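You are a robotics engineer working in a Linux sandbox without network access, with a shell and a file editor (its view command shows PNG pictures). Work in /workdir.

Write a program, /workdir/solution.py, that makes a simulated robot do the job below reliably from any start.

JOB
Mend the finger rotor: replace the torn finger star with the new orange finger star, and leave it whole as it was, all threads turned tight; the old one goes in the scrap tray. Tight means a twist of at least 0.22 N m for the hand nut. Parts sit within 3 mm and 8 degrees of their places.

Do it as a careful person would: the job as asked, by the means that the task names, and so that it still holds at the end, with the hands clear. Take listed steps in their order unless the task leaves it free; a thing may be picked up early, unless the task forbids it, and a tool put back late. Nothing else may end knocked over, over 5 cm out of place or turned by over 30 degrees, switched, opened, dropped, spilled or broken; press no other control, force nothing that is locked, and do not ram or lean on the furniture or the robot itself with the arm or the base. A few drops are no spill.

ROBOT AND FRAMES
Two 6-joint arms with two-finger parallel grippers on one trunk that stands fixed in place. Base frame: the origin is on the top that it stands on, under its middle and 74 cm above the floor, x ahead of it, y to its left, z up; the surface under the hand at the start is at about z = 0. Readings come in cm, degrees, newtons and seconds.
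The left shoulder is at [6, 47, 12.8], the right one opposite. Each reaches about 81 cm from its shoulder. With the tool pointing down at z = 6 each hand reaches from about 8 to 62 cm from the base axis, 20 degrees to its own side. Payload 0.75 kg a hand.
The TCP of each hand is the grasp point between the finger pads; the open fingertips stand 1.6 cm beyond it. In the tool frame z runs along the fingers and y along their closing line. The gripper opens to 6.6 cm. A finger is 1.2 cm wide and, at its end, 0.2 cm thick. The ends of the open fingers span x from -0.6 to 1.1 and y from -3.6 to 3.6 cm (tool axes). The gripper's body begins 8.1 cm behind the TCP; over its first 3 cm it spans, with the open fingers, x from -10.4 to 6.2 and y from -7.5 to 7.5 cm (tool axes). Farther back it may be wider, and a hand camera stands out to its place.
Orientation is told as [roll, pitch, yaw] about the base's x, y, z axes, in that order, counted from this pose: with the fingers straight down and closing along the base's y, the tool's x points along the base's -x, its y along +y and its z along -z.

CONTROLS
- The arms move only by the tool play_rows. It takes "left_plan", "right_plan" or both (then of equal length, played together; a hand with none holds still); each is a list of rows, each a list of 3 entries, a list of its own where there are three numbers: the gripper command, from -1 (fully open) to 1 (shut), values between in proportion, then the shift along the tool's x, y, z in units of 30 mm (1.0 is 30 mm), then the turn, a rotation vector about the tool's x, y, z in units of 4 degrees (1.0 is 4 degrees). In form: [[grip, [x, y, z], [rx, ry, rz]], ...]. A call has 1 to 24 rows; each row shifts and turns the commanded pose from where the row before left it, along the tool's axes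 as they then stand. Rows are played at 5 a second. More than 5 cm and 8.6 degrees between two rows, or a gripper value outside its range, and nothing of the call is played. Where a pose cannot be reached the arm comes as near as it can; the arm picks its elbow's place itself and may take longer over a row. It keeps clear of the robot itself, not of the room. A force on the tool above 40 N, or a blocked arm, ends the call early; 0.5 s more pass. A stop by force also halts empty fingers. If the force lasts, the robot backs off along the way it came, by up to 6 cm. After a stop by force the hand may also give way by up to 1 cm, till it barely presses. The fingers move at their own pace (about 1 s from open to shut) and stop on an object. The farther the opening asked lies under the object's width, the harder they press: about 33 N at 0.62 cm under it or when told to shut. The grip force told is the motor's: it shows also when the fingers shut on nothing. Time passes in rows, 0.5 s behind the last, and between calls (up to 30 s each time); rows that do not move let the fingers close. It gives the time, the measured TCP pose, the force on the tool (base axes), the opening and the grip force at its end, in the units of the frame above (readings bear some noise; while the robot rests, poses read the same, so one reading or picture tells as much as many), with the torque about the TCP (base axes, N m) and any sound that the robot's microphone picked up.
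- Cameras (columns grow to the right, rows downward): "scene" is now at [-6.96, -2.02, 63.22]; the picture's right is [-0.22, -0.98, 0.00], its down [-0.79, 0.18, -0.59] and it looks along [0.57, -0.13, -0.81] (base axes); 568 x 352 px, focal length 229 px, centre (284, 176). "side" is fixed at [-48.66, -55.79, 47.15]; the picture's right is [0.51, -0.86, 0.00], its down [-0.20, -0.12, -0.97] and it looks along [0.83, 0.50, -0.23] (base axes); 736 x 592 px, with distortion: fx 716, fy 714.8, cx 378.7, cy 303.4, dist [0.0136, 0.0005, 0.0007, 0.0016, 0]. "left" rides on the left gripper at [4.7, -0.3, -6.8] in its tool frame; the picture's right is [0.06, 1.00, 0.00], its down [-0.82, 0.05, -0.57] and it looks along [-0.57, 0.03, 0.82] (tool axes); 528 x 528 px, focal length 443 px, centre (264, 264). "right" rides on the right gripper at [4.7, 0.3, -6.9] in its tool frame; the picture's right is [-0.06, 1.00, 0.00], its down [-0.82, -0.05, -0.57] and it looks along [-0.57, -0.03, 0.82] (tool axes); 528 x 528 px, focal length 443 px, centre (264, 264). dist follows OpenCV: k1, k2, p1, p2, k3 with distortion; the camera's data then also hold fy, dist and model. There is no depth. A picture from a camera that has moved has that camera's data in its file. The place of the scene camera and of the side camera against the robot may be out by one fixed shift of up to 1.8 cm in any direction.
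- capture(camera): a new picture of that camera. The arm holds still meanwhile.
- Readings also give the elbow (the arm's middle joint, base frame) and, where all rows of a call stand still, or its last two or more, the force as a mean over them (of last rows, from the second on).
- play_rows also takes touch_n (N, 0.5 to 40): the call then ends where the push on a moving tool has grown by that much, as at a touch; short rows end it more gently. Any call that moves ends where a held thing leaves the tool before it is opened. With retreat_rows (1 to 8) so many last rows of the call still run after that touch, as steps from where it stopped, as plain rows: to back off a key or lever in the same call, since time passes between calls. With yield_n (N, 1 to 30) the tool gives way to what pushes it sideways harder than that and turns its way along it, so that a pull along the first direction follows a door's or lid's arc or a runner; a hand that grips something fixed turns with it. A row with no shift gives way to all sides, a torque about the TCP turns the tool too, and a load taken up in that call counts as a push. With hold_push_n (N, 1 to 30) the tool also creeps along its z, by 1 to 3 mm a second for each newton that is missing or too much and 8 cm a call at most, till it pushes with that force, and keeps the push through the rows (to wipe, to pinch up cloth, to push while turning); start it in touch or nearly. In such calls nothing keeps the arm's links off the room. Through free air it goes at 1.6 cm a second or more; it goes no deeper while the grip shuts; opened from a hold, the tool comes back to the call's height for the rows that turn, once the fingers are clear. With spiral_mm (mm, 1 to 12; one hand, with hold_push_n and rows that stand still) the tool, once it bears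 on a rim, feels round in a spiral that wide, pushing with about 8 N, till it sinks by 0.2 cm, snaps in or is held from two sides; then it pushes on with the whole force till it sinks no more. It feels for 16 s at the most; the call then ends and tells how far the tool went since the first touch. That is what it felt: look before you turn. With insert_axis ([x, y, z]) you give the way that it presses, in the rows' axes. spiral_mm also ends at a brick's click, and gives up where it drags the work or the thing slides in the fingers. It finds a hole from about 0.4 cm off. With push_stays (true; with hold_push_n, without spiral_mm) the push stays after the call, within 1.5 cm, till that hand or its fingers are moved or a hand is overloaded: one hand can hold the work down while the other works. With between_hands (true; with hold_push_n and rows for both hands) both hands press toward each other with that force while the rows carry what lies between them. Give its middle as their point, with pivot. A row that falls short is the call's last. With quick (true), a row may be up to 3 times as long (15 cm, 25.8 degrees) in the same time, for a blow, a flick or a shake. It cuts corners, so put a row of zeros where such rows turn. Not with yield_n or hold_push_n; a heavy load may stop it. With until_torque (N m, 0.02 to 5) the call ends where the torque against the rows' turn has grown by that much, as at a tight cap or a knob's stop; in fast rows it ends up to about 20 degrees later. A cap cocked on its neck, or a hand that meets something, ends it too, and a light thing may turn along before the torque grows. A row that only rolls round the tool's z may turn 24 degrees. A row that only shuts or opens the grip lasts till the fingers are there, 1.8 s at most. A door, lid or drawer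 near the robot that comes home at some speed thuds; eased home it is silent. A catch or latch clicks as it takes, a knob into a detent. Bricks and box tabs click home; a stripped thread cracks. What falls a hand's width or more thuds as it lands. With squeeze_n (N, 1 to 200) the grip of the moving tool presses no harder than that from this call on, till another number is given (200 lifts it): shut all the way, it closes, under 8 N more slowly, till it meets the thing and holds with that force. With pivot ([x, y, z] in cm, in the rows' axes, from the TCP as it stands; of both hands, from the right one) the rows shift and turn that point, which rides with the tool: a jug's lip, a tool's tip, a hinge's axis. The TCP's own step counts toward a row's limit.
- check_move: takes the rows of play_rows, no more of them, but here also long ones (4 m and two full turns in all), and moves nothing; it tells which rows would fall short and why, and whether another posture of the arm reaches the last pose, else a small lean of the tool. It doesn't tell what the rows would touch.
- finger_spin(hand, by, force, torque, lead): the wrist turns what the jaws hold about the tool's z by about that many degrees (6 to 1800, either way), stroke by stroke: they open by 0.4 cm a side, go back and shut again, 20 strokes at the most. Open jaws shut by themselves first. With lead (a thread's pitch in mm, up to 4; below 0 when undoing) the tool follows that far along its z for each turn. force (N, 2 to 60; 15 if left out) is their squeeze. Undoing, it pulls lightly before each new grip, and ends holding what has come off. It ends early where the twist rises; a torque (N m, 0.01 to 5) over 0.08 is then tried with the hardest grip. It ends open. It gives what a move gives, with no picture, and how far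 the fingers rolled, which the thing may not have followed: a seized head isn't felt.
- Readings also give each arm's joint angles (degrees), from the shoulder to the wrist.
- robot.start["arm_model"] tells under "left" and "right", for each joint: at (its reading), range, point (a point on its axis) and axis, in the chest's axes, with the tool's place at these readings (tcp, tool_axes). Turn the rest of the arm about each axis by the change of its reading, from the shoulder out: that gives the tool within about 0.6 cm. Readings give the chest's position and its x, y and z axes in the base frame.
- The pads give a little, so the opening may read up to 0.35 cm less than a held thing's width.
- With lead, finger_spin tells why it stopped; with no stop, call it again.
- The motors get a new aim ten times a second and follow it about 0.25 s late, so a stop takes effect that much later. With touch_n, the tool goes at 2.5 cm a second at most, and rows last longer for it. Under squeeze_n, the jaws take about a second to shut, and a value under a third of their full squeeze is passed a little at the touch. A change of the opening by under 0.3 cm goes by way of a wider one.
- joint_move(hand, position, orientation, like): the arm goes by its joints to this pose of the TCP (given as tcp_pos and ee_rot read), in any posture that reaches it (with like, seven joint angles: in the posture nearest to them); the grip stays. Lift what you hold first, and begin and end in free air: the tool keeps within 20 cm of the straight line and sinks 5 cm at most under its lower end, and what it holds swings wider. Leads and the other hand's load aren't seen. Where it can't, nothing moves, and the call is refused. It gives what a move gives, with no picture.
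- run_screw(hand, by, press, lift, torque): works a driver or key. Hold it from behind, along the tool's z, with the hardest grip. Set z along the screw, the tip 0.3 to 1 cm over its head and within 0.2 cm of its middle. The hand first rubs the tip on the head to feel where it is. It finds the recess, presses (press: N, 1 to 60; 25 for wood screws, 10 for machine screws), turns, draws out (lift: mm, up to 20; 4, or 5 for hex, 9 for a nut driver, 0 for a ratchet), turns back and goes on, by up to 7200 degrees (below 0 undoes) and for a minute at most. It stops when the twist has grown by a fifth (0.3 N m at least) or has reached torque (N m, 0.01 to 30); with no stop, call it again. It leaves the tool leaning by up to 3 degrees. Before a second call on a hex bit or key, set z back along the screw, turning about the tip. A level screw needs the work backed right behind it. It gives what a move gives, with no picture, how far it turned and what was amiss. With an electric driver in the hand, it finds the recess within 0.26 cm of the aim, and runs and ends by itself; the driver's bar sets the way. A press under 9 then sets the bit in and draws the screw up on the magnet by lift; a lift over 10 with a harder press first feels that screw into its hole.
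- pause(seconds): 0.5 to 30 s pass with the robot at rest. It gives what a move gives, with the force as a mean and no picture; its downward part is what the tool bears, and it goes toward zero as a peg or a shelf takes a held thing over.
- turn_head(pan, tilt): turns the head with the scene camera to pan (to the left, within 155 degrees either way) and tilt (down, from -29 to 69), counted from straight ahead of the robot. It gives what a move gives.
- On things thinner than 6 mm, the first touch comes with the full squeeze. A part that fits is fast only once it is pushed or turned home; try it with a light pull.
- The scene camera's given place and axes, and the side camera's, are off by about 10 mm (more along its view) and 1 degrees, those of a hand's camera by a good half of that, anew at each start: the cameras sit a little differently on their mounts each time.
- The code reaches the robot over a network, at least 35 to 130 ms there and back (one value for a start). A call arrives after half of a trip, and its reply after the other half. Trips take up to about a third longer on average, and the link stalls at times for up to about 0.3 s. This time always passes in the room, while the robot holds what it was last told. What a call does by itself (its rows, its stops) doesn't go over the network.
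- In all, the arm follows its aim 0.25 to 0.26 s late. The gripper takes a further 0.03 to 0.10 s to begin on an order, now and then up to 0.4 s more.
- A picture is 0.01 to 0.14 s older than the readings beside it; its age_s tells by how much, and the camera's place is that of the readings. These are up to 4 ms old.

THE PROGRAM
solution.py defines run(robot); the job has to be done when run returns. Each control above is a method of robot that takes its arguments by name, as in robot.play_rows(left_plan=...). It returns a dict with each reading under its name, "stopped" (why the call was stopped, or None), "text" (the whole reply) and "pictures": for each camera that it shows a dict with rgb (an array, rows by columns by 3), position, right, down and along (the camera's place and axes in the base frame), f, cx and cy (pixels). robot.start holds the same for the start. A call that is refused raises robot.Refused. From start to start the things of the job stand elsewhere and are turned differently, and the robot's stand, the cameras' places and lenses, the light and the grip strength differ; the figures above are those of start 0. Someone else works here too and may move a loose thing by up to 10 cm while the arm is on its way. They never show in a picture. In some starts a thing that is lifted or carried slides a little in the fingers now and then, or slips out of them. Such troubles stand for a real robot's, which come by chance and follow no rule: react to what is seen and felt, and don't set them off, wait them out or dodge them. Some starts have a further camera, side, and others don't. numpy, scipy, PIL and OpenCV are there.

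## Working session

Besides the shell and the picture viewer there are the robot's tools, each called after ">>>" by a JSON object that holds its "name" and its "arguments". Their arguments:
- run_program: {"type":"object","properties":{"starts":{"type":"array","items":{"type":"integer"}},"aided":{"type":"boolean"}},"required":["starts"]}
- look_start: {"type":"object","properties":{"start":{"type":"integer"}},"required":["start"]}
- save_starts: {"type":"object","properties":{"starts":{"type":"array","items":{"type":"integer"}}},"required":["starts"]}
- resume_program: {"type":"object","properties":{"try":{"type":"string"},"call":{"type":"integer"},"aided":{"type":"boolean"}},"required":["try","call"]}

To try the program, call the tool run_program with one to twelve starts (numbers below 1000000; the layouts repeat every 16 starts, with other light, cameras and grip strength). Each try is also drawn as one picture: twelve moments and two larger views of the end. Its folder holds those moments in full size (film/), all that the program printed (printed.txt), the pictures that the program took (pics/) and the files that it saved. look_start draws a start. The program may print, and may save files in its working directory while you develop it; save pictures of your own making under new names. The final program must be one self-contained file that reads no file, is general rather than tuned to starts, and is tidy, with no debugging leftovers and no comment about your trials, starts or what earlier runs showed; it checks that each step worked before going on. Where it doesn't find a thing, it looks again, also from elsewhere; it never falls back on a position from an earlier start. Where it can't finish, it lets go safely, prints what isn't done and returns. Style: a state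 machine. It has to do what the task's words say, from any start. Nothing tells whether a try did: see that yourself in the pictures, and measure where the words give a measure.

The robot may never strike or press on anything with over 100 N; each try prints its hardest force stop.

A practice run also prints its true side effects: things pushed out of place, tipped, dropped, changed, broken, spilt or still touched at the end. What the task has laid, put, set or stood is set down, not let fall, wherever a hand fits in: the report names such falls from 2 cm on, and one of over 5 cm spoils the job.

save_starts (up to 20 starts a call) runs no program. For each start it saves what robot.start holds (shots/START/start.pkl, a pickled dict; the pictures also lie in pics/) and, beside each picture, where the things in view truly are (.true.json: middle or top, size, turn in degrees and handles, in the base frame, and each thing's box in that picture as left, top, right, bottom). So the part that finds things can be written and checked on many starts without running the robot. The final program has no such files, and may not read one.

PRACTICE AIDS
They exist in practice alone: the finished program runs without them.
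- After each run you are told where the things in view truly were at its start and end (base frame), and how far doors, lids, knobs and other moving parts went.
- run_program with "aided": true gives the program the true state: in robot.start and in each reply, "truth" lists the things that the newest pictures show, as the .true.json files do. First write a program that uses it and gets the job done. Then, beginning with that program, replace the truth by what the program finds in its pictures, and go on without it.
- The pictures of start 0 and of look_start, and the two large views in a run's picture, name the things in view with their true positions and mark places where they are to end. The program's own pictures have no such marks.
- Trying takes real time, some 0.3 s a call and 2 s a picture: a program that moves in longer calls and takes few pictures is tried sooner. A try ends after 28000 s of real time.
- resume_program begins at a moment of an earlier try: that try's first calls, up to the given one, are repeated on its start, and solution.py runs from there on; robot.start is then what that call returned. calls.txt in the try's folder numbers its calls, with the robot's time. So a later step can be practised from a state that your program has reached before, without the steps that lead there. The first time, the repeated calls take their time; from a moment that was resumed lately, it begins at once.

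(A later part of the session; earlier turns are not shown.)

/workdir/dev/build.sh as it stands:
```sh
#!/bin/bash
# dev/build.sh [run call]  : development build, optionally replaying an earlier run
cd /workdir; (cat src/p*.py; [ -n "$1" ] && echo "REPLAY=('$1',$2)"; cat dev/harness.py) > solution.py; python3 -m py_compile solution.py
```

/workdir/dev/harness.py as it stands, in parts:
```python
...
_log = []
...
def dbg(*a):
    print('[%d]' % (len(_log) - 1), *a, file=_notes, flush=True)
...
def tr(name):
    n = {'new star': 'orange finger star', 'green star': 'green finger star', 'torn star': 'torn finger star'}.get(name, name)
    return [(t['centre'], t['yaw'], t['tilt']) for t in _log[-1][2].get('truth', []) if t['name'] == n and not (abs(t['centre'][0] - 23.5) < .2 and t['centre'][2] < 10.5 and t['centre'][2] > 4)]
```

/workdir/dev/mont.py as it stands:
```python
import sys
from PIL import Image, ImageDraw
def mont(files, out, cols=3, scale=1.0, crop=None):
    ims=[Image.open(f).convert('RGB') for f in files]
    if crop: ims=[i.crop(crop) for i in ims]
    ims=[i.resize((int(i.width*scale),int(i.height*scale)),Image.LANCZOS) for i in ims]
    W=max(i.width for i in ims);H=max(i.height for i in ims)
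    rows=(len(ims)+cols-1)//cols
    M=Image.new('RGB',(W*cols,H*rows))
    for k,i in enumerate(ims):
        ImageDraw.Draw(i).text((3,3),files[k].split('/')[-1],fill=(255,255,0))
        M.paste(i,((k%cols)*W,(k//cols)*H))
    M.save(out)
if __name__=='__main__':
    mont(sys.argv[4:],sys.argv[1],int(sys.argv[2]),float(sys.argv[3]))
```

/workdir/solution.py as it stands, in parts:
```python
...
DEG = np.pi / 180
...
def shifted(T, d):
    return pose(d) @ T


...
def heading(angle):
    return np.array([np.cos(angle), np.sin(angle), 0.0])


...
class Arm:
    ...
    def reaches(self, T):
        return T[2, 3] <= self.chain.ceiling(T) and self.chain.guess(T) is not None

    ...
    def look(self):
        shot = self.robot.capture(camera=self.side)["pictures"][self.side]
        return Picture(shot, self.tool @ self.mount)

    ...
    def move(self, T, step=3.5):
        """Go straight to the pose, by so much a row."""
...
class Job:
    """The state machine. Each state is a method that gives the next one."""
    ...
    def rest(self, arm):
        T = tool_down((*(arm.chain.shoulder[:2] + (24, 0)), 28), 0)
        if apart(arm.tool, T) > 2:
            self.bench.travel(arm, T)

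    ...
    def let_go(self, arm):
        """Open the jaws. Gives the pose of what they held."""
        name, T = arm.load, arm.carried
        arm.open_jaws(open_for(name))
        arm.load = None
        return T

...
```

>>> {"name": "run_program", "arguments": {"starts": [100,101,102,103,104,105,106,107,108,109,110,111]}}

```text
start 100: the program ran to its end; ended at 613 s after 389 calls; force stops 0; side effects: none; picture: runs/021_start100/film.png
truly, at the start (base frame, cm): orange finger star middle [23.5, 5.0, 4.2], turned -90.0 degrees; spacer middle [23.5, 5.0, 6.2], turned -90.0 degrees; green finger star middle [23.5, 5.0, 8.2], turned -90.0 degrees; spacer middle [23.5, 5.0, 10.2], turned -90.0 degrees; orange finger star middle [15.7, -12.2, 1.2], turned 160.0 degrees; spacer middle [23.5, 5.0, 14.2], turned -90.0 degrees; green finger star middle [23.5, 5.0, 16.2], turned -90.0 degrees; pressure ring middle [23.5, 5.0, 17.9], turned -90.0 degrees; hand nut middle [23.5, 5.0, 19.5], turned -90.0 degrees; torn finger star middle [23.5, 5.0, 12.2], turned -90.0 degrees; rotor scrap top [29.0, -35.0, 0.4], turned -90.0 degrees; leaflet middle [54.9, -21.0, 13.3], turned -101.0 degrees; scrap tray middle [29.0, -35.0, 1.8], turned -90.0 degrees
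truly, at the end (base frame, cm): orange finger star middle [23.5, 5.0, 4.2], turned -90.0 degrees; spacer middle [23.5, 5.0, 6.2], turned -90.0 degrees; green finger star middle [23.5, 5.0, 8.2], turned -90.0 degrees; spacer middle [23.5, 5.0, 10.2], turned -90.0 degrees; orange finger star middle [23.5, 4.9, 12.2], turned 150.0 degrees; spacer middle [23.5, 5.1, 14.2], turned -75.0 degrees; green finger star middle [23.5, 5.0, 16.2], turned -90.0 degrees; pressure ring middle [23.4, 5.0, 17.9], turned -88.0 degrees; hand nut middle [23.5, 5.0, 19.5], turned 107.0 degrees; torn finger star middle [29.9, -35.6, 1.6], turned -151.0 degrees; rotor scrap top [29.0, -35.0, 0.4], turned -90.0 degrees; scrap tray middle [29.0, -35.0, 1.8], turned -90.0 degrees; filter screen middle [44.5, -55.0, 2.9], turned -98.0 degrees; leaflet middle [54.9, -21.0, 13.3], turned -101.0 degrees; grease box middle [65.0, 49.0, 3.5], turned -84.0 degrees
The rotor is mended, its nut is tight and the torn star lies in the scrap tray.

start 101: the program ran to its end; ended at 640 s after 410 calls; force stops 0; side effects: none; picture: runs/021_start101/film.png
truly, at the start (base frame, cm): orange finger star middle [23.5, 5.0, 4.2], turned -90.0 degrees; spacer middle [23.5, 5.0, 6.2], turned -90.0 degrees; green finger star middle [23.5, 5.0, 8.2], turned -90.0 degrees; spacer middle [23.5, 5.0, 10.2], turned -90.0 degrees; orange finger star middle [20.9, -10.4, 1.2], turned 76.0 degrees; spacer middle [23.5, 5.0, 14.2], turned -90.0 degrees; green finger star middle [23.5, 5.0, 16.2], turned -90.0 degrees; pressure ring middle [23.5, 5.0, 17.9], turned -90.0 degrees; hand nut middle [23.5, 5.0, 19.5], turned -90.0 degrees; torn finger star middle [23.5, 5.0, 12.2], turned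 -90.0 degrees; rotor scrap top [29.0, -35.0, 0.4], turned -90.0 degrees; scrap tray middle [29.0, -35.0, 1.8], turned -90.0 degrees; leaflet middle [56.8, -22.7, 13.3], turned -75.0 degrees
truly, at the end (base frame, cm): orange finger star middle [23.5, 5.0, 4.2], turned -90.0 degrees; spacer middle [23.5, 5.0, 6.2], turned -90.0 degrees; green finger star middle [23.5, 5.0, 8.2], turned -90.0 degrees; spacer middle [23.5, 5.0, 10.2], turned -90.0 degrees; orange finger star middle [23.5, 5.0, 12.2], turned 30.0 degrees; spacer middle [23.5, 5.0, 14.2], turned -77.0 degrees; green finger star middle [23.5, 5.0, 16.2], turned -90.0 degrees; pressure ring middle [23.5, 5.0, 17.9], turned -134.0 degrees; hand nut middle [23.5, 5.0, 19.5], turned 107.0 degrees; torn finger star middle [28.8, -35.8, 1.6], turned 0.0 degrees; rotor scrap top [29.0, -35.0, 0.4], turned -90.0 degrees; scrap tray middle [29.0, -35.0, 1.8], turned -90.0 degrees; filter screen middle [44.5, -55.0, 2.9], turned -98.0 degrees; leaflet middle [56.8, -22.7, 13.3], turned -75.0 degrees; grease box middle [65.0, 49.0, 3.5], turned -84.0 degrees
The rotor is mended, its nut is tight and the torn star lies in the scrap tray.

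start 102: the program ran to its end; ended at 604 s after 394 calls; force stops 0; side effects: none; picture: runs/021_start102/film.png
truly, at the start (base frame, cm): orange finger star middle [23.5, 5.0, 4.2], turned -90.0 degrees; spacer middle [23.5, 5.0, 6.2], turned -90.0 degrees; green finger star middle [23.5, 5.0, 8.2], turned -90.0 degrees; spacer middle [23.5, 5.0, 10.2], turned -90.0 degrees; orange finger star middle [36.5, -12.2, 1.2], turned -130.0 degrees; spacer middle [23.5, 5.0, 14.2], turned -90.0 degrees; green finger star middle [23.5, 5.0, 16.2], turned -90.0 degrees; pressure ring middle [23.5, 5.0, 17.9], turned -90.0 degrees; hand nut middle [23.5, 5.0, 19.5], turned -90.0 degrees; torn finger star middle [23.5, 5.0, 12.2], turned -90.0 degrees; rotor scrap top [29.0, -35.0, 0.4], turned -90.0 degrees; scrap tray middle [29.0, -35.0, 1.8], turned -90.0 degrees; leaflet middle [59.0, -10.8, 13.3], turned -90.0 degrees
truly, at the end (base frame, cm): orange finger star middle [23.5, 5.0, 4.2], turned -90.0 degrees; spacer middle [23.5, 5.0, 6.2], turned -90.0 degrees; green finger star middle [23.5, 5.0, 8.2], turned -90.0 degrees; spacer middle [23.5, 5.0, 10.2], turned -90.0 degrees; orange finger star middle [23.5, 5.0, 12.2], turned -90.0 degrees; spacer middle [23.5, 5.1, 14.2], turned 50.0 degrees; green finger star middle [23.5, 5.0, 16.2], turned -90.0 degrees; pressure ring middle [23.6, 5.1, 17.9], turned -26.0 degrees; hand nut middle [23.5, 5.0, 19.5], turned -13.0 degrees; torn finger star middle [28.8, -35.2, 1.6], turned -151.0 degrees; rotor scrap top [29.0, -35.0, 0.4], turned -90.0 degrees; scrap tray middle [29.0, -35.0, 1.8], turned -90.0 degrees; filter screen middle [44.5, -55.0, 2.9], turned -98.0 degrees; grease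 box middle [65.0, 49.0, 3.5], turned -84.0 degrees
The rotor is mended, its nut is tight and the torn star lies in the scrap tray.

start 103: the program ran to its end; ended at 637 s after 391 calls; force stops 0; side effects: none; picture: runs/021_start103/film.png
truly, at the start (base frame, cm): orange finger star middle [23.5, 5.0, 4.2], turned -90.0 degrees; spacer middle [23.5, 5.0, 6.2], turned -90.0 degrees; green finger star middle [23.5, 5.0, 8.2], turned -90.0 degrees; spacer middle [23.5, 5.0, 10.2], turned -90.0 degrees; orange finger star middle [30.8, -8.8, 1.2], turned -40.0 degrees; spacer middle [23.5, 5.0, 14.2], turned -90.0 degrees; green finger star middle [23.5, 5.0, 16.2], turned -90.0 degrees; pressure ring middle [23.5, 5.0, 17.9], turned -90.0 degrees; hand nut middle [23.5, 5.0, 19.5], turned -90.0 degrees; torn finger star middle [23.5, 5.0, 12.2], turned -90.0 degrees; rotor scrap top [29.0, -35.0, 0.4], turned -90.0 degrees; scrap tray middle [29.0, -35.0, 1.8], turned -90.0 degrees; leaflet middle [54.6, -28.9, 13.3], turned -90.0 degrees
truly, at the end (base frame, cm): orange finger star middle [23.5, 5.0, 4.2], turned -90.0 degrees; spacer middle [23.5, 5.0, 6.2], turned -90.0 degrees; green finger star middle [23.5, 5.0, 8.2], turned -90.0 degrees; spacer middle [23.5, 5.0, 10.2], turned -90.0 degrees; orange finger star middle [23.5, 5.0, 12.2], turned -90.0 degrees; spacer middle [23.6, 5.0, 14.2], turned -44.0 degrees; green finger star middle [23.5, 4.9, 16.2], turned -90.0 degrees; pressure ring middle [23.5, 5.0, 17.9], turned -84.0 degrees; hand nut middle [23.5, 5.0, 19.5], turned 107.0 degrees; torn finger star middle [29.0, -35.2, 1.6], turned -149.0 degrees; rotor scrap top [29.0, -35.0, 0.4], turned -90.0 degrees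; filter screen middle [44.5, -55.0, 2.9], turned -98.0 degrees; scrap tray middle [29.0, -35.0, 1.8], turned -90.0 degrees; leaflet middle [54.6, -28.9, 13.3], turned -90.0 degrees; grease box middle [65.0, 49.0, 3.5], turned -84.0 degrees
The rotor is mended, its nut is tight and the torn star lies in the scrap tray.

start 104: the program ran to its end; ended at 600 s after 349 calls; force stops 0; side effects: rotor worn star was dropped, not set down; picture: runs/021_start104/film.png
truly, at the start (base frame, cm): orange finger star middle [23.5, 5.0, 4.2], turned -90.0 degrees; spacer middle [23.5, 5.0, 6.2], turned -90.0 degrees; green finger star middle [23.5, 5.0, 8.2], turned -90.0 degrees; spacer middle [23.5, 5.0, 10.2], turned -90.0 degrees; orange finger star middle [23.2, -10.4, 1.2], turned 147.0 degrees; spacer middle [23.5, 5.0, 14.2], turned -90.0 degrees; green finger star middle [23.5, 5.0, 16.2], turned -90.0 degrees; pressure ring middle [23.5, 5.0, 17.9], turned -90.0 degrees; hand nut middle [23.5, 5.0, 19.5], turned -90.0 degrees; torn finger star middle [23.5, 5.0, 12.2], turned -90.0 degrees; rotor scrap top [29.0, -35.0, 0.4], turned -90.0 degrees; scrap tray middle [29.0, -35.0, 1.8], turned -90.0 degrees; leaflet middle [54.3, -13.7, 13.3], turned -88.0 degrees
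truly, at the end (base frame, cm): orange finger star middle [23.5, 5.0, 4.2], turned -90.0 degrees; spacer middle [23.5, 5.0, 6.2], turned -90.0 degrees; green finger star middle [23.5, 5.0, 8.2], turned -90.0 degrees; spacer middle [23.5, 5.0, 10.2], turned -91.0 degrees; orange finger star middle [23.5, 5.0, 12.2], turned -157.0 degrees; spacer middle [15.2, 22.3, 0.8], turned -10.0 degrees; green finger star middle [29.3, 38.3, 1.2], turned -44.0 degrees; pressure ring middle [37.1, 21.5, 0.5], turned -90.0 degrees; hand nut middle [26.2, 26.4, 1.2], turned 120.0 degrees; torn finger star middle [33.0, 0.2, 1.2], turned 174.0 degrees; rotor scrap top [29.0, -35.0, 0.4], turned -90.0 degrees; scrap tray middle [29.0, -35.0, 1.8], turned -90.0 degrees; filter screen middle [44.5, -55.0, 2.9], turned -98.0 degrees; grease box middle [65.0, 49.0, 3.5], turned -84.0 degrees
hand_over: the left arm was stopped in row 14 (left hand): the held thing left the tool; the commanded pose is now the measured one
pick_up: no hand can get at the torn star
pick_up: no hand can get at the torn star
pick_up: no hand can get at the torn star
pick_up: no hand can get at the torn star
pick_up: no hand can get at the torn star
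pick_up: no hand can get at the torn star
pick_up: no hand can get at the torn star
pick_up: no hand can get at the torn star
pick_up: no hand can get at the torn star
pick_up: no hand can get at the torn star
pick_up: no hand can get at the torn star
pick_up: no hand can get at the torn star
pick_up: no hand can get at the torn star
Not done: the spacer is not on the rotor; the green star is not on the rotor; the pressure ring is not on the rotor; the hand nut is not on the rotor; the torn star is not in the scrap tray; the hand nut has not been turned tight

start 105: the program ran to its end; ended at 635 s after 401 calls; force stops 0; side effects: none; picture: runs/021_start105/film.png
truly, at the start (base frame, cm): orange finger star middle [23.5, 5.0, 4.2], turned -90.0 degrees; spacer middle [23.5, 5.0, 6.2], turned -90.0 degrees; green finger star middle [23.5, 5.0, 8.2], turned -90.0 degrees; spacer middle [23.5, 5.0, 10.2], turned -90.0 degrees; orange finger star middle [33.5, -6.4, 1.2], turned -112.0 degrees; spacer middle [23.5, 5.0, 14.2], turned -90.0 degrees; green finger star middle [23.5, 5.0, 16.2], turned -90.0 degrees; pressure ring middle [23.5, 5.0, 17.9], turned -90.0 degrees; hand nut middle [23.5, 5.0, 19.5], turned -90.0 degrees; torn finger star middle [23.5, 5.0, 12.2], turned -90.0 degrees; rotor scrap top [29.0, -35.0, 0.4], turned -90.0 degrees; scrap tray middle [29.0, -35.0, 1.8], turned -90.0 degrees; leaflet middle [57.3, -23.0, 13.3], turned -94.0 degrees
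truly, at the end (base frame, cm): orange finger star middle [23.5, 5.0, 4.2], turned -90.0 degrees; spacer middle [23.5, 5.0, 6.2], turned -90.0 degrees; green finger star middle [23.5, 5.0, 8.2], turned -90.0 degrees; spacer middle [23.5, 5.0, 10.2], turned -90.0 degrees; orange finger star middle [23.5, 5.0, 12.2], turned 31.0 degrees; spacer middle [23.5, 5.0, 14.2], turned -89.0 degrees; green finger star middle [23.5, 5.0, 16.2], turned -89.0 degrees; pressure ring middle [23.5, 5.1, 17.9], turned -113.0 degrees; hand nut middle [23.5, 5.0, 19.5], turned 109.0 degrees; torn finger star middle [28.8, -35.3, 1.6], turned -166.0 degrees; rotor scrap top [29.0, -35.0, 0.4], turned -90.0 degrees; filter screen middle [44.5, -55.0, 2.9], turned -98.0 degrees; scrap tray middle [29.0, -35.0, 1.8], turned -90.0 degrees; leaflet middle [57.3, -23.0, 13.3], turned -94.0 degrees; grease box middle [65.0, 49.0, 3.5], turned -84.0 degrees
take_off: the pressure ring is not in the jaws
The rotor is mended, its nut is tight and the torn star lies in the scrap tray.

start 106: the program ran to its end; ended at 567 s after 368 calls; force stops 0; side effects: none; picture: runs/021_start106/film.png
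truly, at the start (base frame, cm): orange finger star middle [23.5, 5.0, 4.2], turned -90.0 degrees; spacer middle [23.5, 5.0, 6.2], turned -90.0 degrees; green finger star middle [23.5, 5.0, 8.2], turned -90.0 degrees; spacer middle [23.5, 5.0, 10.2], turned -90.0 degrees; orange finger star middle [37.2, 1.2, 1.2], turned -134.0 degrees; spacer middle [23.5, 5.0, 14.2], turned -90.0 degrees; green finger star middle [23.5, 5.0, 16.2], turned -90.0 degrees; pressure ring middle [23.5, 5.0, 17.9], turned -90.0 degrees; hand nut middle [23.5, 5.0, 19.5], turned -90.0 degrees; torn finger star middle [23.5, 5.0, 12.2], turned -90.0 degrees; rotor scrap top [29.0, -35.0, 0.4], turned -90.0 degrees; scrap tray middle [29.0, -35.0, 1.8], turned -90.0 degrees; leaflet middle [61.0, -30.5, 13.3], turned -88.0 degrees
truly, at the end (base frame, cm): orange finger star middle [23.5, 5.0, 4.2], turned -90.0 degrees; spacer middle [23.5, 5.0, 6.2], turned -90.0 degrees; green finger star middle [23.5, 5.0, 8.2], turned -90.0 degrees; spacer middle [23.5, 5.0, 10.2], turned -90.0 degrees; orange finger star middle [23.5, 5.0, 12.2], turned 150.0 degrees; spacer middle [23.5, 5.0, 14.2], turned -144.0 degrees; green finger star middle [23.5, 4.9, 16.2], turned -90.0 degrees; pressure ring middle [23.5, 5.0, 17.9], turned -83.0 degrees; hand nut middle [23.5, 5.0, 19.5], turned 108.0 degrees; torn finger star middle [28.4, -35.5, 1.6], turned -150.0 degrees; rotor scrap top [29.0, -35.0, 0.4], turned -90.0 degrees; scrap tray middle [29.0, -35.0, 1.8], turned -90.0 degrees; filter screen middle [44.5, -55.0, 2.9], turned -98.0 degrees; leaflet middle [61.0, -30.5, 13.3], turned -88.0 degrees; grease box middle [65.0, 49.0, 3.5], turned -84.0 degrees
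The rotor is mended, its nut is tight and the torn star lies in the scrap tray.

start 107: the program ran to its end; ended at 657 s after 428 calls; force stops 0; side effects: none; picture: runs/021_start107/film.png
truly, at the start (base frame, cm): orange finger star middle [23.5, 5.0, 4.2], turned -90.0 degrees; spacer middle [23.5, 5.0, 6.2], turned -90.0 degrees; green finger star middle [23.5, 5.0, 8.2], turned -90.0 degrees; spacer middle [23.5, 5.0, 10.2], turned -90.0 degrees; orange finger star middle [34.2, -14.0, 1.2], turned -166.0 degrees; spacer middle [23.5, 5.0, 14.2], turned -90.0 degrees; green finger star middle [23.5, 5.0, 16.2], turned -90.0 degrees; pressure ring middle [23.5, 5.0, 17.9], turned -90.0 degrees; hand nut middle [23.5, 5.0, 19.5], turned -90.0 degrees; torn finger star middle [23.5, 5.0, 12.2], turned -90.0 degrees; rotor scrap top [29.0, -35.0, 0.4], turned -90.0 degrees; scrap tray middle [29.0, -35.0, 1.8], turned -90.0 degrees; leaflet middle [60.6, -20.6, 13.3], turned -97.0 degrees
truly, at the end (base frame, cm): orange finger star middle [23.5, 5.0, 4.2], turned -90.0 degrees; spacer middle [23.5, 5.0, 6.2], turned -90.0 degrees; green finger star middle [23.5, 5.0, 8.2], turned -90.0 degrees; spacer middle [23.5, 5.0, 10.2], turned -90.0 degrees; orange finger star middle [23.5, 5.0, 12.2], turned -90.0 degrees; spacer middle [23.5, 5.1, 14.2], turned 50.0 degrees; green finger star middle [23.5, 5.0, 16.2], turned -90.0 degrees; pressure ring middle [23.4, 5.0, 17.9], turned -150.0 degrees; hand nut middle [23.5, 5.0, 19.5], turned 108.0 degrees; torn finger star middle [29.2, -35.3, 1.6], turned 151.0 degrees; rotor scrap top [29.0, -35.0, 0.4], turned -90.0 degrees; scrap tray middle [29.0, -35.0, 1.8], turned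 -90.0 degrees; filter screen middle [44.5, -55.0, 2.9], turned -98.0 degrees; grease box middle [65.0, 49.0, 3.5], turned -84.0 degrees; leaflet middle [60.6, -20.6, 13.3], turned -97.0 degrees
take_off: the left arm was stopped in row 10 (left hand): the held thing left the tool; the commanded pose is now the measured one
The rotor is mended, its nut is tight and the torn star lies in the scrap tray.

start 108: the program ran to its end; ended at 602 s after 390 calls; force stops 0; side effects: none; picture: runs/021_start108/film.png
truly, at the start (base frame, cm): orange finger star middle [23.5, 5.0, 4.2], turned -90.0 degrees; spacer middle [23.5, 5.0, 6.2], turned -90.0 degrees; green finger star middle [23.5, 5.0, 8.2], turned -90.0 degrees; spacer middle [23.5, 5.0, 10.2], turned -90.0 degrees; orange finger star middle [35.6, -7.5, 1.2], turned -180.0 degrees; spacer middle [23.5, 5.0, 14.2], turned -90.0 degrees; green finger star middle [23.5, 5.0, 16.2], turned -90.0 degrees; pressure ring middle [23.5, 5.0, 17.9], turned -90.0 degrees; hand nut middle [23.5, 5.0, 19.5], turned -90.0 degrees; torn finger star middle [23.5, 5.0, 12.2], turned -90.0 degrees; rotor scrap top [29.0, -35.0, 0.4], turned -90.0 degrees; leaflet middle [55.1, -22.3, 13.3], turned -91.0 degrees; scrap tray middle [29.0, -35.0, 1.8], turned -90.0 degrees
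truly, at the end (base frame, cm): orange finger star middle [23.5, 5.0, 4.2], turned -90.0 degrees; spacer middle [23.5, 5.0, 6.2], turned -90.0 degrees; green finger star middle [23.5, 5.0, 8.2], turned -90.0 degrees; spacer middle [23.5, 5.0, 10.2], turned -90.0 degrees; orange finger star middle [23.5, 5.0, 12.2], turned 150.0 degrees; spacer middle [23.5, 5.0, 14.2], turned -85.0 degrees; green finger star middle [23.5, 5.0, 16.2], turned -91.0 degrees; pressure ring middle [23.5, 4.9, 17.9], turned -149.0 degrees; hand nut middle [23.5, 5.0, 19.5], turned 107.0 degrees; torn finger star middle [29.7, -35.3, 1.6], turned -150.0 degrees; rotor scrap top [29.0, -35.0, 0.4], turned -90.0 degrees; filter screen middle [44.5, -55.0, 2.9], turned -98.0 degrees; scrap tray middle [29.0, -35.0, 1.8], turned -90.0 degrees; leaflet middle [55.1, -22.3, 13.3], turned -91.0 degrees; grease box middle [65.0, 49.0, 3.5], turned -84.0 degrees
The rotor is mended, its nut is tight and the torn star lies in the scrap tray.

start 109: the program ran to its end; ended at 629 s after 390 calls; force stops 0; side effects: none; picture: runs/021_start109/film.png
truly, at the start (base frame, cm): orange finger star middle [23.5, 5.0, 4.2], turned -90.0 degrees; spacer middle [23.5, 5.0, 6.2], turned -90.0 degrees; green finger star middle [23.5, 5.0, 8.2], turned -90.0 degrees; spacer middle [23.5, 5.0, 10.2], turned -90.0 degrees; orange finger star middle [31.7, -14.7, 1.2], turned 14.0 degrees; spacer middle [23.5, 5.0, 14.2], turned -90.0 degrees; green finger star middle [23.5, 5.0, 16.2], turned -90.0 degrees; pressure ring middle [23.5, 5.0, 17.9], turned -90.0 degrees; hand nut middle [23.5, 5.0, 19.5], turned -90.0 degrees; torn finger star middle [23.5, 5.0, 12.2], turned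 -90.0 degrees; rotor scrap top [29.0, -35.0, 0.4], turned -90.0 degrees; scrap tray middle [29.0, -35.0, 1.8], turned -90.0 degrees; leaflet middle [60.1, -26.3, 13.3], turned -91.0 degrees
truly, at the end (base frame, cm): orange finger star middle [23.5, 5.0, 4.2], turned -90.0 degrees; spacer middle [23.5, 5.0, 6.2], turned -90.0 degrees; green finger star middle [23.5, 5.0, 8.2], turned -90.0 degrees; spacer middle [23.5, 5.0, 10.2], turned -90.0 degrees; orange finger star middle [23.5, 5.0, 12.2], turned -30.0 degrees; spacer middle [23.5, 5.0, 14.2], turned -85.0 degrees; green finger star middle [23.5, 5.0, 16.2], turned -90.0 degrees; pressure ring middle [23.6, 5.1, 17.9], turned -75.0 degrees; hand nut middle [23.5, 5.0, 19.5], turned 106.0 degrees; torn finger star middle [29.5, -35.3, 1.6], turned 150.0 degrees; rotor scrap top [29.0, -35.0, 0.4], turned -90.0 degrees; filter screen middle [44.5, -55.0, 2.9], turned -98.0 degrees; scrap tray middle [29.0, -35.0, 1.8], turned -90.0 degrees; leaflet middle [60.1, -26.3, 13.3], turned -91.0 degrees; grease box middle [65.0, 49.0, 3.5], turned -84.0 degrees
The rotor is mended, its nut is tight and the torn star lies in the scrap tray.

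start 110: the program ran to its end; ended at 708 s after 439 calls; force stops 0; side effects: none; picture: runs/021_start110/film.png
truly, at the start (base frame, cm): orange finger star middle [23.5, 5.0, 4.2], turned -90.0 degrees; spacer middle [23.5, 5.0, 6.2], turned -90.0 degrees; green finger star middle [23.5, 5.0, 8.2], turned -90.0 degrees; spacer middle [23.5, 5.0, 10.2], turned -90.0 degrees; orange finger star middle [16.6, -13.3, 1.2], turned -79.0 degrees; spacer middle [23.5, 5.0, 14.2], turned -90.0 degrees; green finger star middle [23.5, 5.0, 16.2], turned -90.0 degrees; pressure ring middle [23.5, 5.0, 17.9], turned -90.0 degrees; hand nut middle [23.5, 5.0, 19.5], turned -90.0 degrees; torn finger star middle [23.5, 5.0, 12.2], turned -90.0 degrees; rotor scrap top [29.0, -35.0, 0.4], turned -90.0 degrees; scrap tray middle [29.0, -35.0, 1.8], turned -90.0 degrees; leaflet middle [56.1, -29.3, 13.3], turned -82.0 degrees
truly, at the end (base frame, cm): orange finger star middle [23.5, 5.0, 4.2], turned -91.0 degrees; spacer middle [23.5, 5.0, 6.2], turned -91.0 degrees; green finger star middle [23.5, 5.0, 8.2], turned -91.0 degrees; spacer middle [23.5, 5.0, 10.2], turned -91.0 degrees; orange finger star middle [23.5, 5.0, 12.2], turned -31.0 degrees; spacer middle [23.5, 5.0, 14.2], turned -119.0 degrees; green finger star middle [23.5, 5.0, 16.2], turned -91.0 degrees; pressure ring middle [23.5, 5.1, 17.9], turned -151.0 degrees; hand nut middle [23.5, 5.0, 19.5], turned 106.0 degrees; torn finger star middle [29.1, -35.1, 1.6], turned 75.0 degrees; rotor scrap top [29.0, -35.0, 0.4], turned -90.0 degrees; scrap tray middle [29.0, -35.0, 1.8], turned -90.0 degrees; filter screen middle [44.5, -55.0, 2.9], turned -98.0 degrees; leaflet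 middle [56.1, -29.3, 13.3], turned -82.0 degrees; grease box middle [65.0, 49.0, 3.5], turned -84.0 degrees
The rotor is mended, its nut is tight and the torn star lies in the scrap tray.

start 111: the program ran to its end; ended at 586 s after 375 calls; force stops 0; side effects: none; picture: runs/021_start111/film.png
truly, at the start (base frame, cm): orange finger star middle [23.5, 5.0, 4.2], turned -90.0 degrees; spacer middle [23.5, 5.0, 6.2], turned -90.0 degrees; green finger star middle [23.5, 5.0, 8.2], turned -90.0 degrees; spacer middle [23.5, 5.0, 10.2], turned -90.0 degrees; orange finger star middle [35.9, -2.5, 1.2], turned 131.0 degrees; spacer middle [23.5, 5.0, 14.2], turned -90.0 degrees; green finger star middle [23.5, 5.0, 16.2], turned -90.0 degrees; pressure ring middle [23.5, 5.0, 17.9], turned -90.0 degrees; hand nut middle [23.5, 5.0, 19.5], turned -90.0 degrees; torn finger star middle [23.5, 5.0, 12.2], turned -90.0 degrees; rotor scrap top [29.0, -35.0, 0.4], turned -90.0 degrees; scrap tray middle [29.0, -35.0, 1.8], turned -90.0 degrees; leaflet middle [59.1, -14.4, 13.3], turned -93.0 degrees
truly, at the end (base frame, cm): orange finger star middle [23.5, 5.0, 4.2], turned -90.0 degrees; spacer middle [23.5, 5.0, 6.2], turned -90.0 degrees; green finger star middle [23.5, 5.0, 8.2], turned -90.0 degrees; spacer middle [23.5, 5.0, 10.2], turned -90.0 degrees; orange finger star middle [23.5, 5.0, 12.2], turned -150.0 degrees; spacer middle [23.5, 5.0, 14.2], turned -31.0 degrees; green finger star middle [23.5, 5.0, 16.2], turned -89.0 degrees; pressure ring middle [23.6, 5.0, 17.9], turned -154.0 degrees; hand nut middle [23.5, 5.0, 19.5], turned 108.0 degrees; torn finger star middle [28.8, -35.2, 1.6], turned -166.0 degrees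; rotor scrap top [29.0, -35.0, 0.4], turned -90.0 degrees; scrap tray middle [29.0, -35.0, 1.8], turned -90.0 degrees; filter screen middle [44.5, -55.0, 2.9], turned -98.0 degrees; grease box middle [65.0, 49.0, 3.5], turned -84.0 degrees
The rotor is mended, its nut is tight and the torn star lies in the scrap tray.
```

```bash
cd /workdir; cmp solution.py dev/final_v6.py && echo same; ls runs/021_start104 runs/021_start104/film; ls runs/021_start104/pics | grep png | tail -60 | tr '\n' ' '; grep -n -i "left the tool" runs/021_start104/calls.txt | cut -c1-200; head -5 runs/021_start104/calls.txt | cut -c1-200
```

```text
same
runs/021_start104:
calls.txt
film
film.png
pics
printed.txt
solution.py

runs/021_start104/film:
00_0s.png
01_46s.png
02_106s.png
03_166s.png
04_258s.png
05_380s.png
06_449s.png
07_480s.png
08_512s.png
09_543s.png
10_574s.png
11_600s.png
186_left.png 190_left.png 193_left.png 199_left.png 204_right.png 206_right.png 212_right.png 216_right.png 224_right.png 229_left.png 231_left.png 235_left.png 239_left.png 255_left.png 258_left.png 260_left.png 264_left.png 271_scene.png 273_scene.png 275_left.png 280_right.png 285_scene.png 287_right.png 291_scene.png 293_scene.png 295_right.png 299_scene.png 301_scene.png 303_right.png 307_scene.png 309_scene.png 311_right.png 315_scene.png 317_scene.png 319_right.png 323_scene.png 325_scene.png 327_right.png 331_scene.png 333_scene.png 335_right.png 339_scene.png 341_scene.png 343_right.png 347_scene.png 349_scene.png 351_right.png 355_scene.png 357_scene.png 359_right.png 363_scene.png 365_scene.png 367_right.png 371_scene.png 373_scene.png 375_right.png 379_scene.png 381_scene.png 383_right.png 387_scene.png 1 1.4 s turn_head
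2 1.5 s capture
3 5.2 s play_rows
4 5.3 s capture
5 8.1 s play_rows
```

View /workdir/runs/021_start104/film.png

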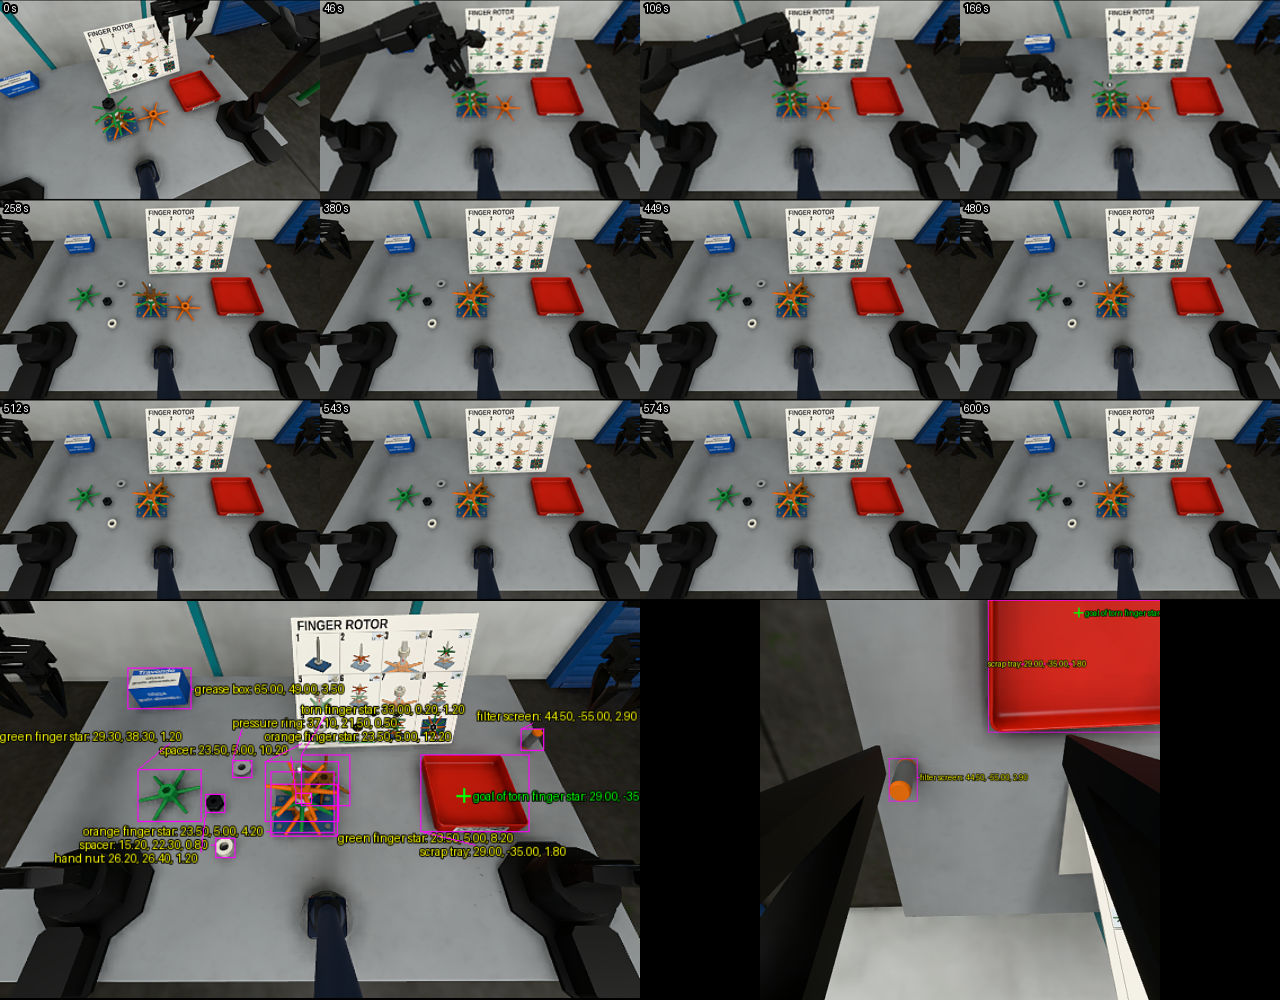

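```bash
cd /workdir; grep -H -E "left the tool|not in the jaws|shifted in|not seen on its seat|not where it was" runs/01[3-9]_*/printed.txt runs/02*/printed.txt | sed 's/; the commanded.*//; s/runs.//; s/.printed.txt//' | cut -c1-140; ls -d runs/01[3-9]_* runs/021* | wc -l; python3 dev/mont.py v/s104.png 3 0.8 runs/021_start104/pics/{280_right,275_left}.png $(ls runs/021_start104/pics/*.png | awk -F/ '{n=substr($4,1,3)+0; if (n>=170 && n<=199) print}' | head -7); ls runs/021_start104/pics/*.png | awk -F/ '{n=substr($4,1,3)+0; if (n>=150 && n<=199) print $4}' | tr '\n' ' '
```

```text
013_start10:pick_up: the left arm was stopped in row 5 (left hand): the held thing left the tool
013_start9:pick_up: the new star is not in the jaws
013_start9:pick_up: the left arm was stopped in row 5 (left hand): the held thing left the tool
014_start12:mount: the spacer has shifted in the jaws
014_start14:pick_up: the left arm was stopped in row 5 (left hand): the held thing left the tool
014_start17:take_off: the green star is not in the jaws
018_start218:mount: the left arm was stopped in row 8 (left hand): the held thing left the tool
021_start104:hand_over: the left arm was stopped in row 14 (left hand): the held thing left the tool
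021_start105:take_off: the pressure ring is not in the jaws
021_start107:take_off: the left arm was stopped in row 10 (left hand): the held thing left the tool
60
151_left.png 160_left.png 163_left.png 170_left.png 172_left.png 180_left.png 183_scene.png 186_left.png 190_left.png 193_left.png 199_left.png 
```

View /workdir/v/s104.png

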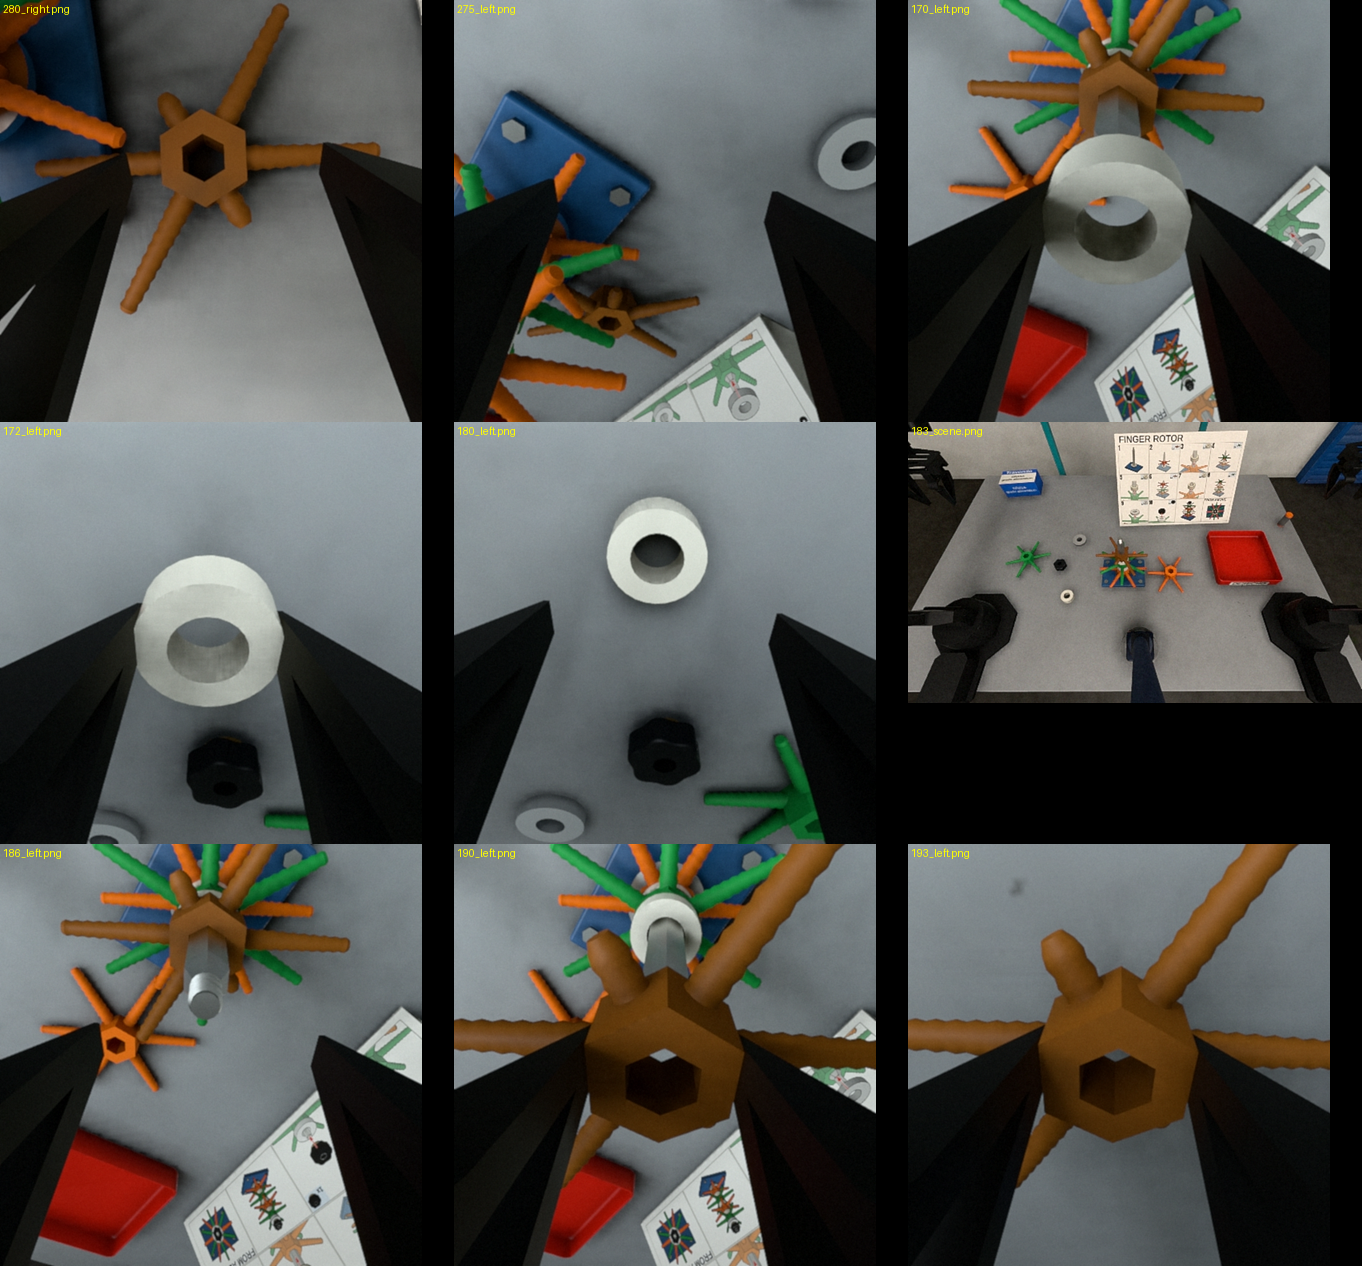

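```bash
cd /workdir; cat > dev/hack.py <<'E'
def deliver(s):
    arm, name = s.arm, s.part
    rng = np.random.default_rng(int(abs(arm.zero_error).sum() * 1e9))
    d = rng.uniform(2, 13) if name.endswith('star') else rng.uniform(1.5, 9)
    ang = rng.uniform(-150, -30) if name == 'torn star' else rng.uniform(55, 125)
    goal = shifted(arm.tool, d * heading(ang * DEG))
    if not arm.reaches(goal): goal = shifted(arm.tool, d * heading(-150 * DEG)); ang = -150
    arm.move(goal, step=3)
    s.let_go(arm); s.robot.pause(seconds=2.0)
    arm.look(); a = tr(name); s.rest(arm); s.robot.capture(camera='scene')
    n = {'green star': 'green finger star', 'torn star': 'torn finger star'}.get(name, name)
    seen = [(t['centre'], t['yaw'], t['tilt']) for t in _log[-1][2]['truth'] if t['name'] == n]
    dbg('DROP', name, 'd %.1f ang %.0f' % (d, ang), seen or a)
    return None if name == 'torn star' else s.choose
Job.deliver = deliver
Job.recover = lambda s: None
E
dev/build.sh; cat dev/hack.py >> solution.py; python3 -m py_compile solution.py; python3 - <<'E'
import json,glob
print(open(sorted(glob.glob('/workdir/shots/0/**/*.true.json',recursive=True))[0]).read()[:600])
E
```

```text
{"time_s": 0.0, "things": [{"name": "orange finger star", "centre": [23.5, 5.0, 4.2], "size": [15.0, 13.4, 2.4], "yaw": -90.0, "tilt": 0, "foot_top_z": [3.0, 5.4]}, {"name": "spacer", "centre": [23.5, 5.0, 6.2], "size": [3.8, 3.8, 1.6], "yaw": -90.0, "tilt": 0, "foot_top_z": [5.4, 7.0]}, {"name": "green finger star", "centre": [23.5, 5.0, 8.2], "size": [13.4, 15.0, 2.4], "yaw": -90.0, "tilt": 0, "foot_top_z": [7.0, 9.4]}, {"name": "spacer", "centre": [23.5, 5.0, 10.2], "size": [3.8, 3.8, 1.6], "yaw": -90.0, "tilt": 0, "foot_top_z": [9.4, 11.0]}, {"name": "orange finger star", "centre": [32.9, 
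```

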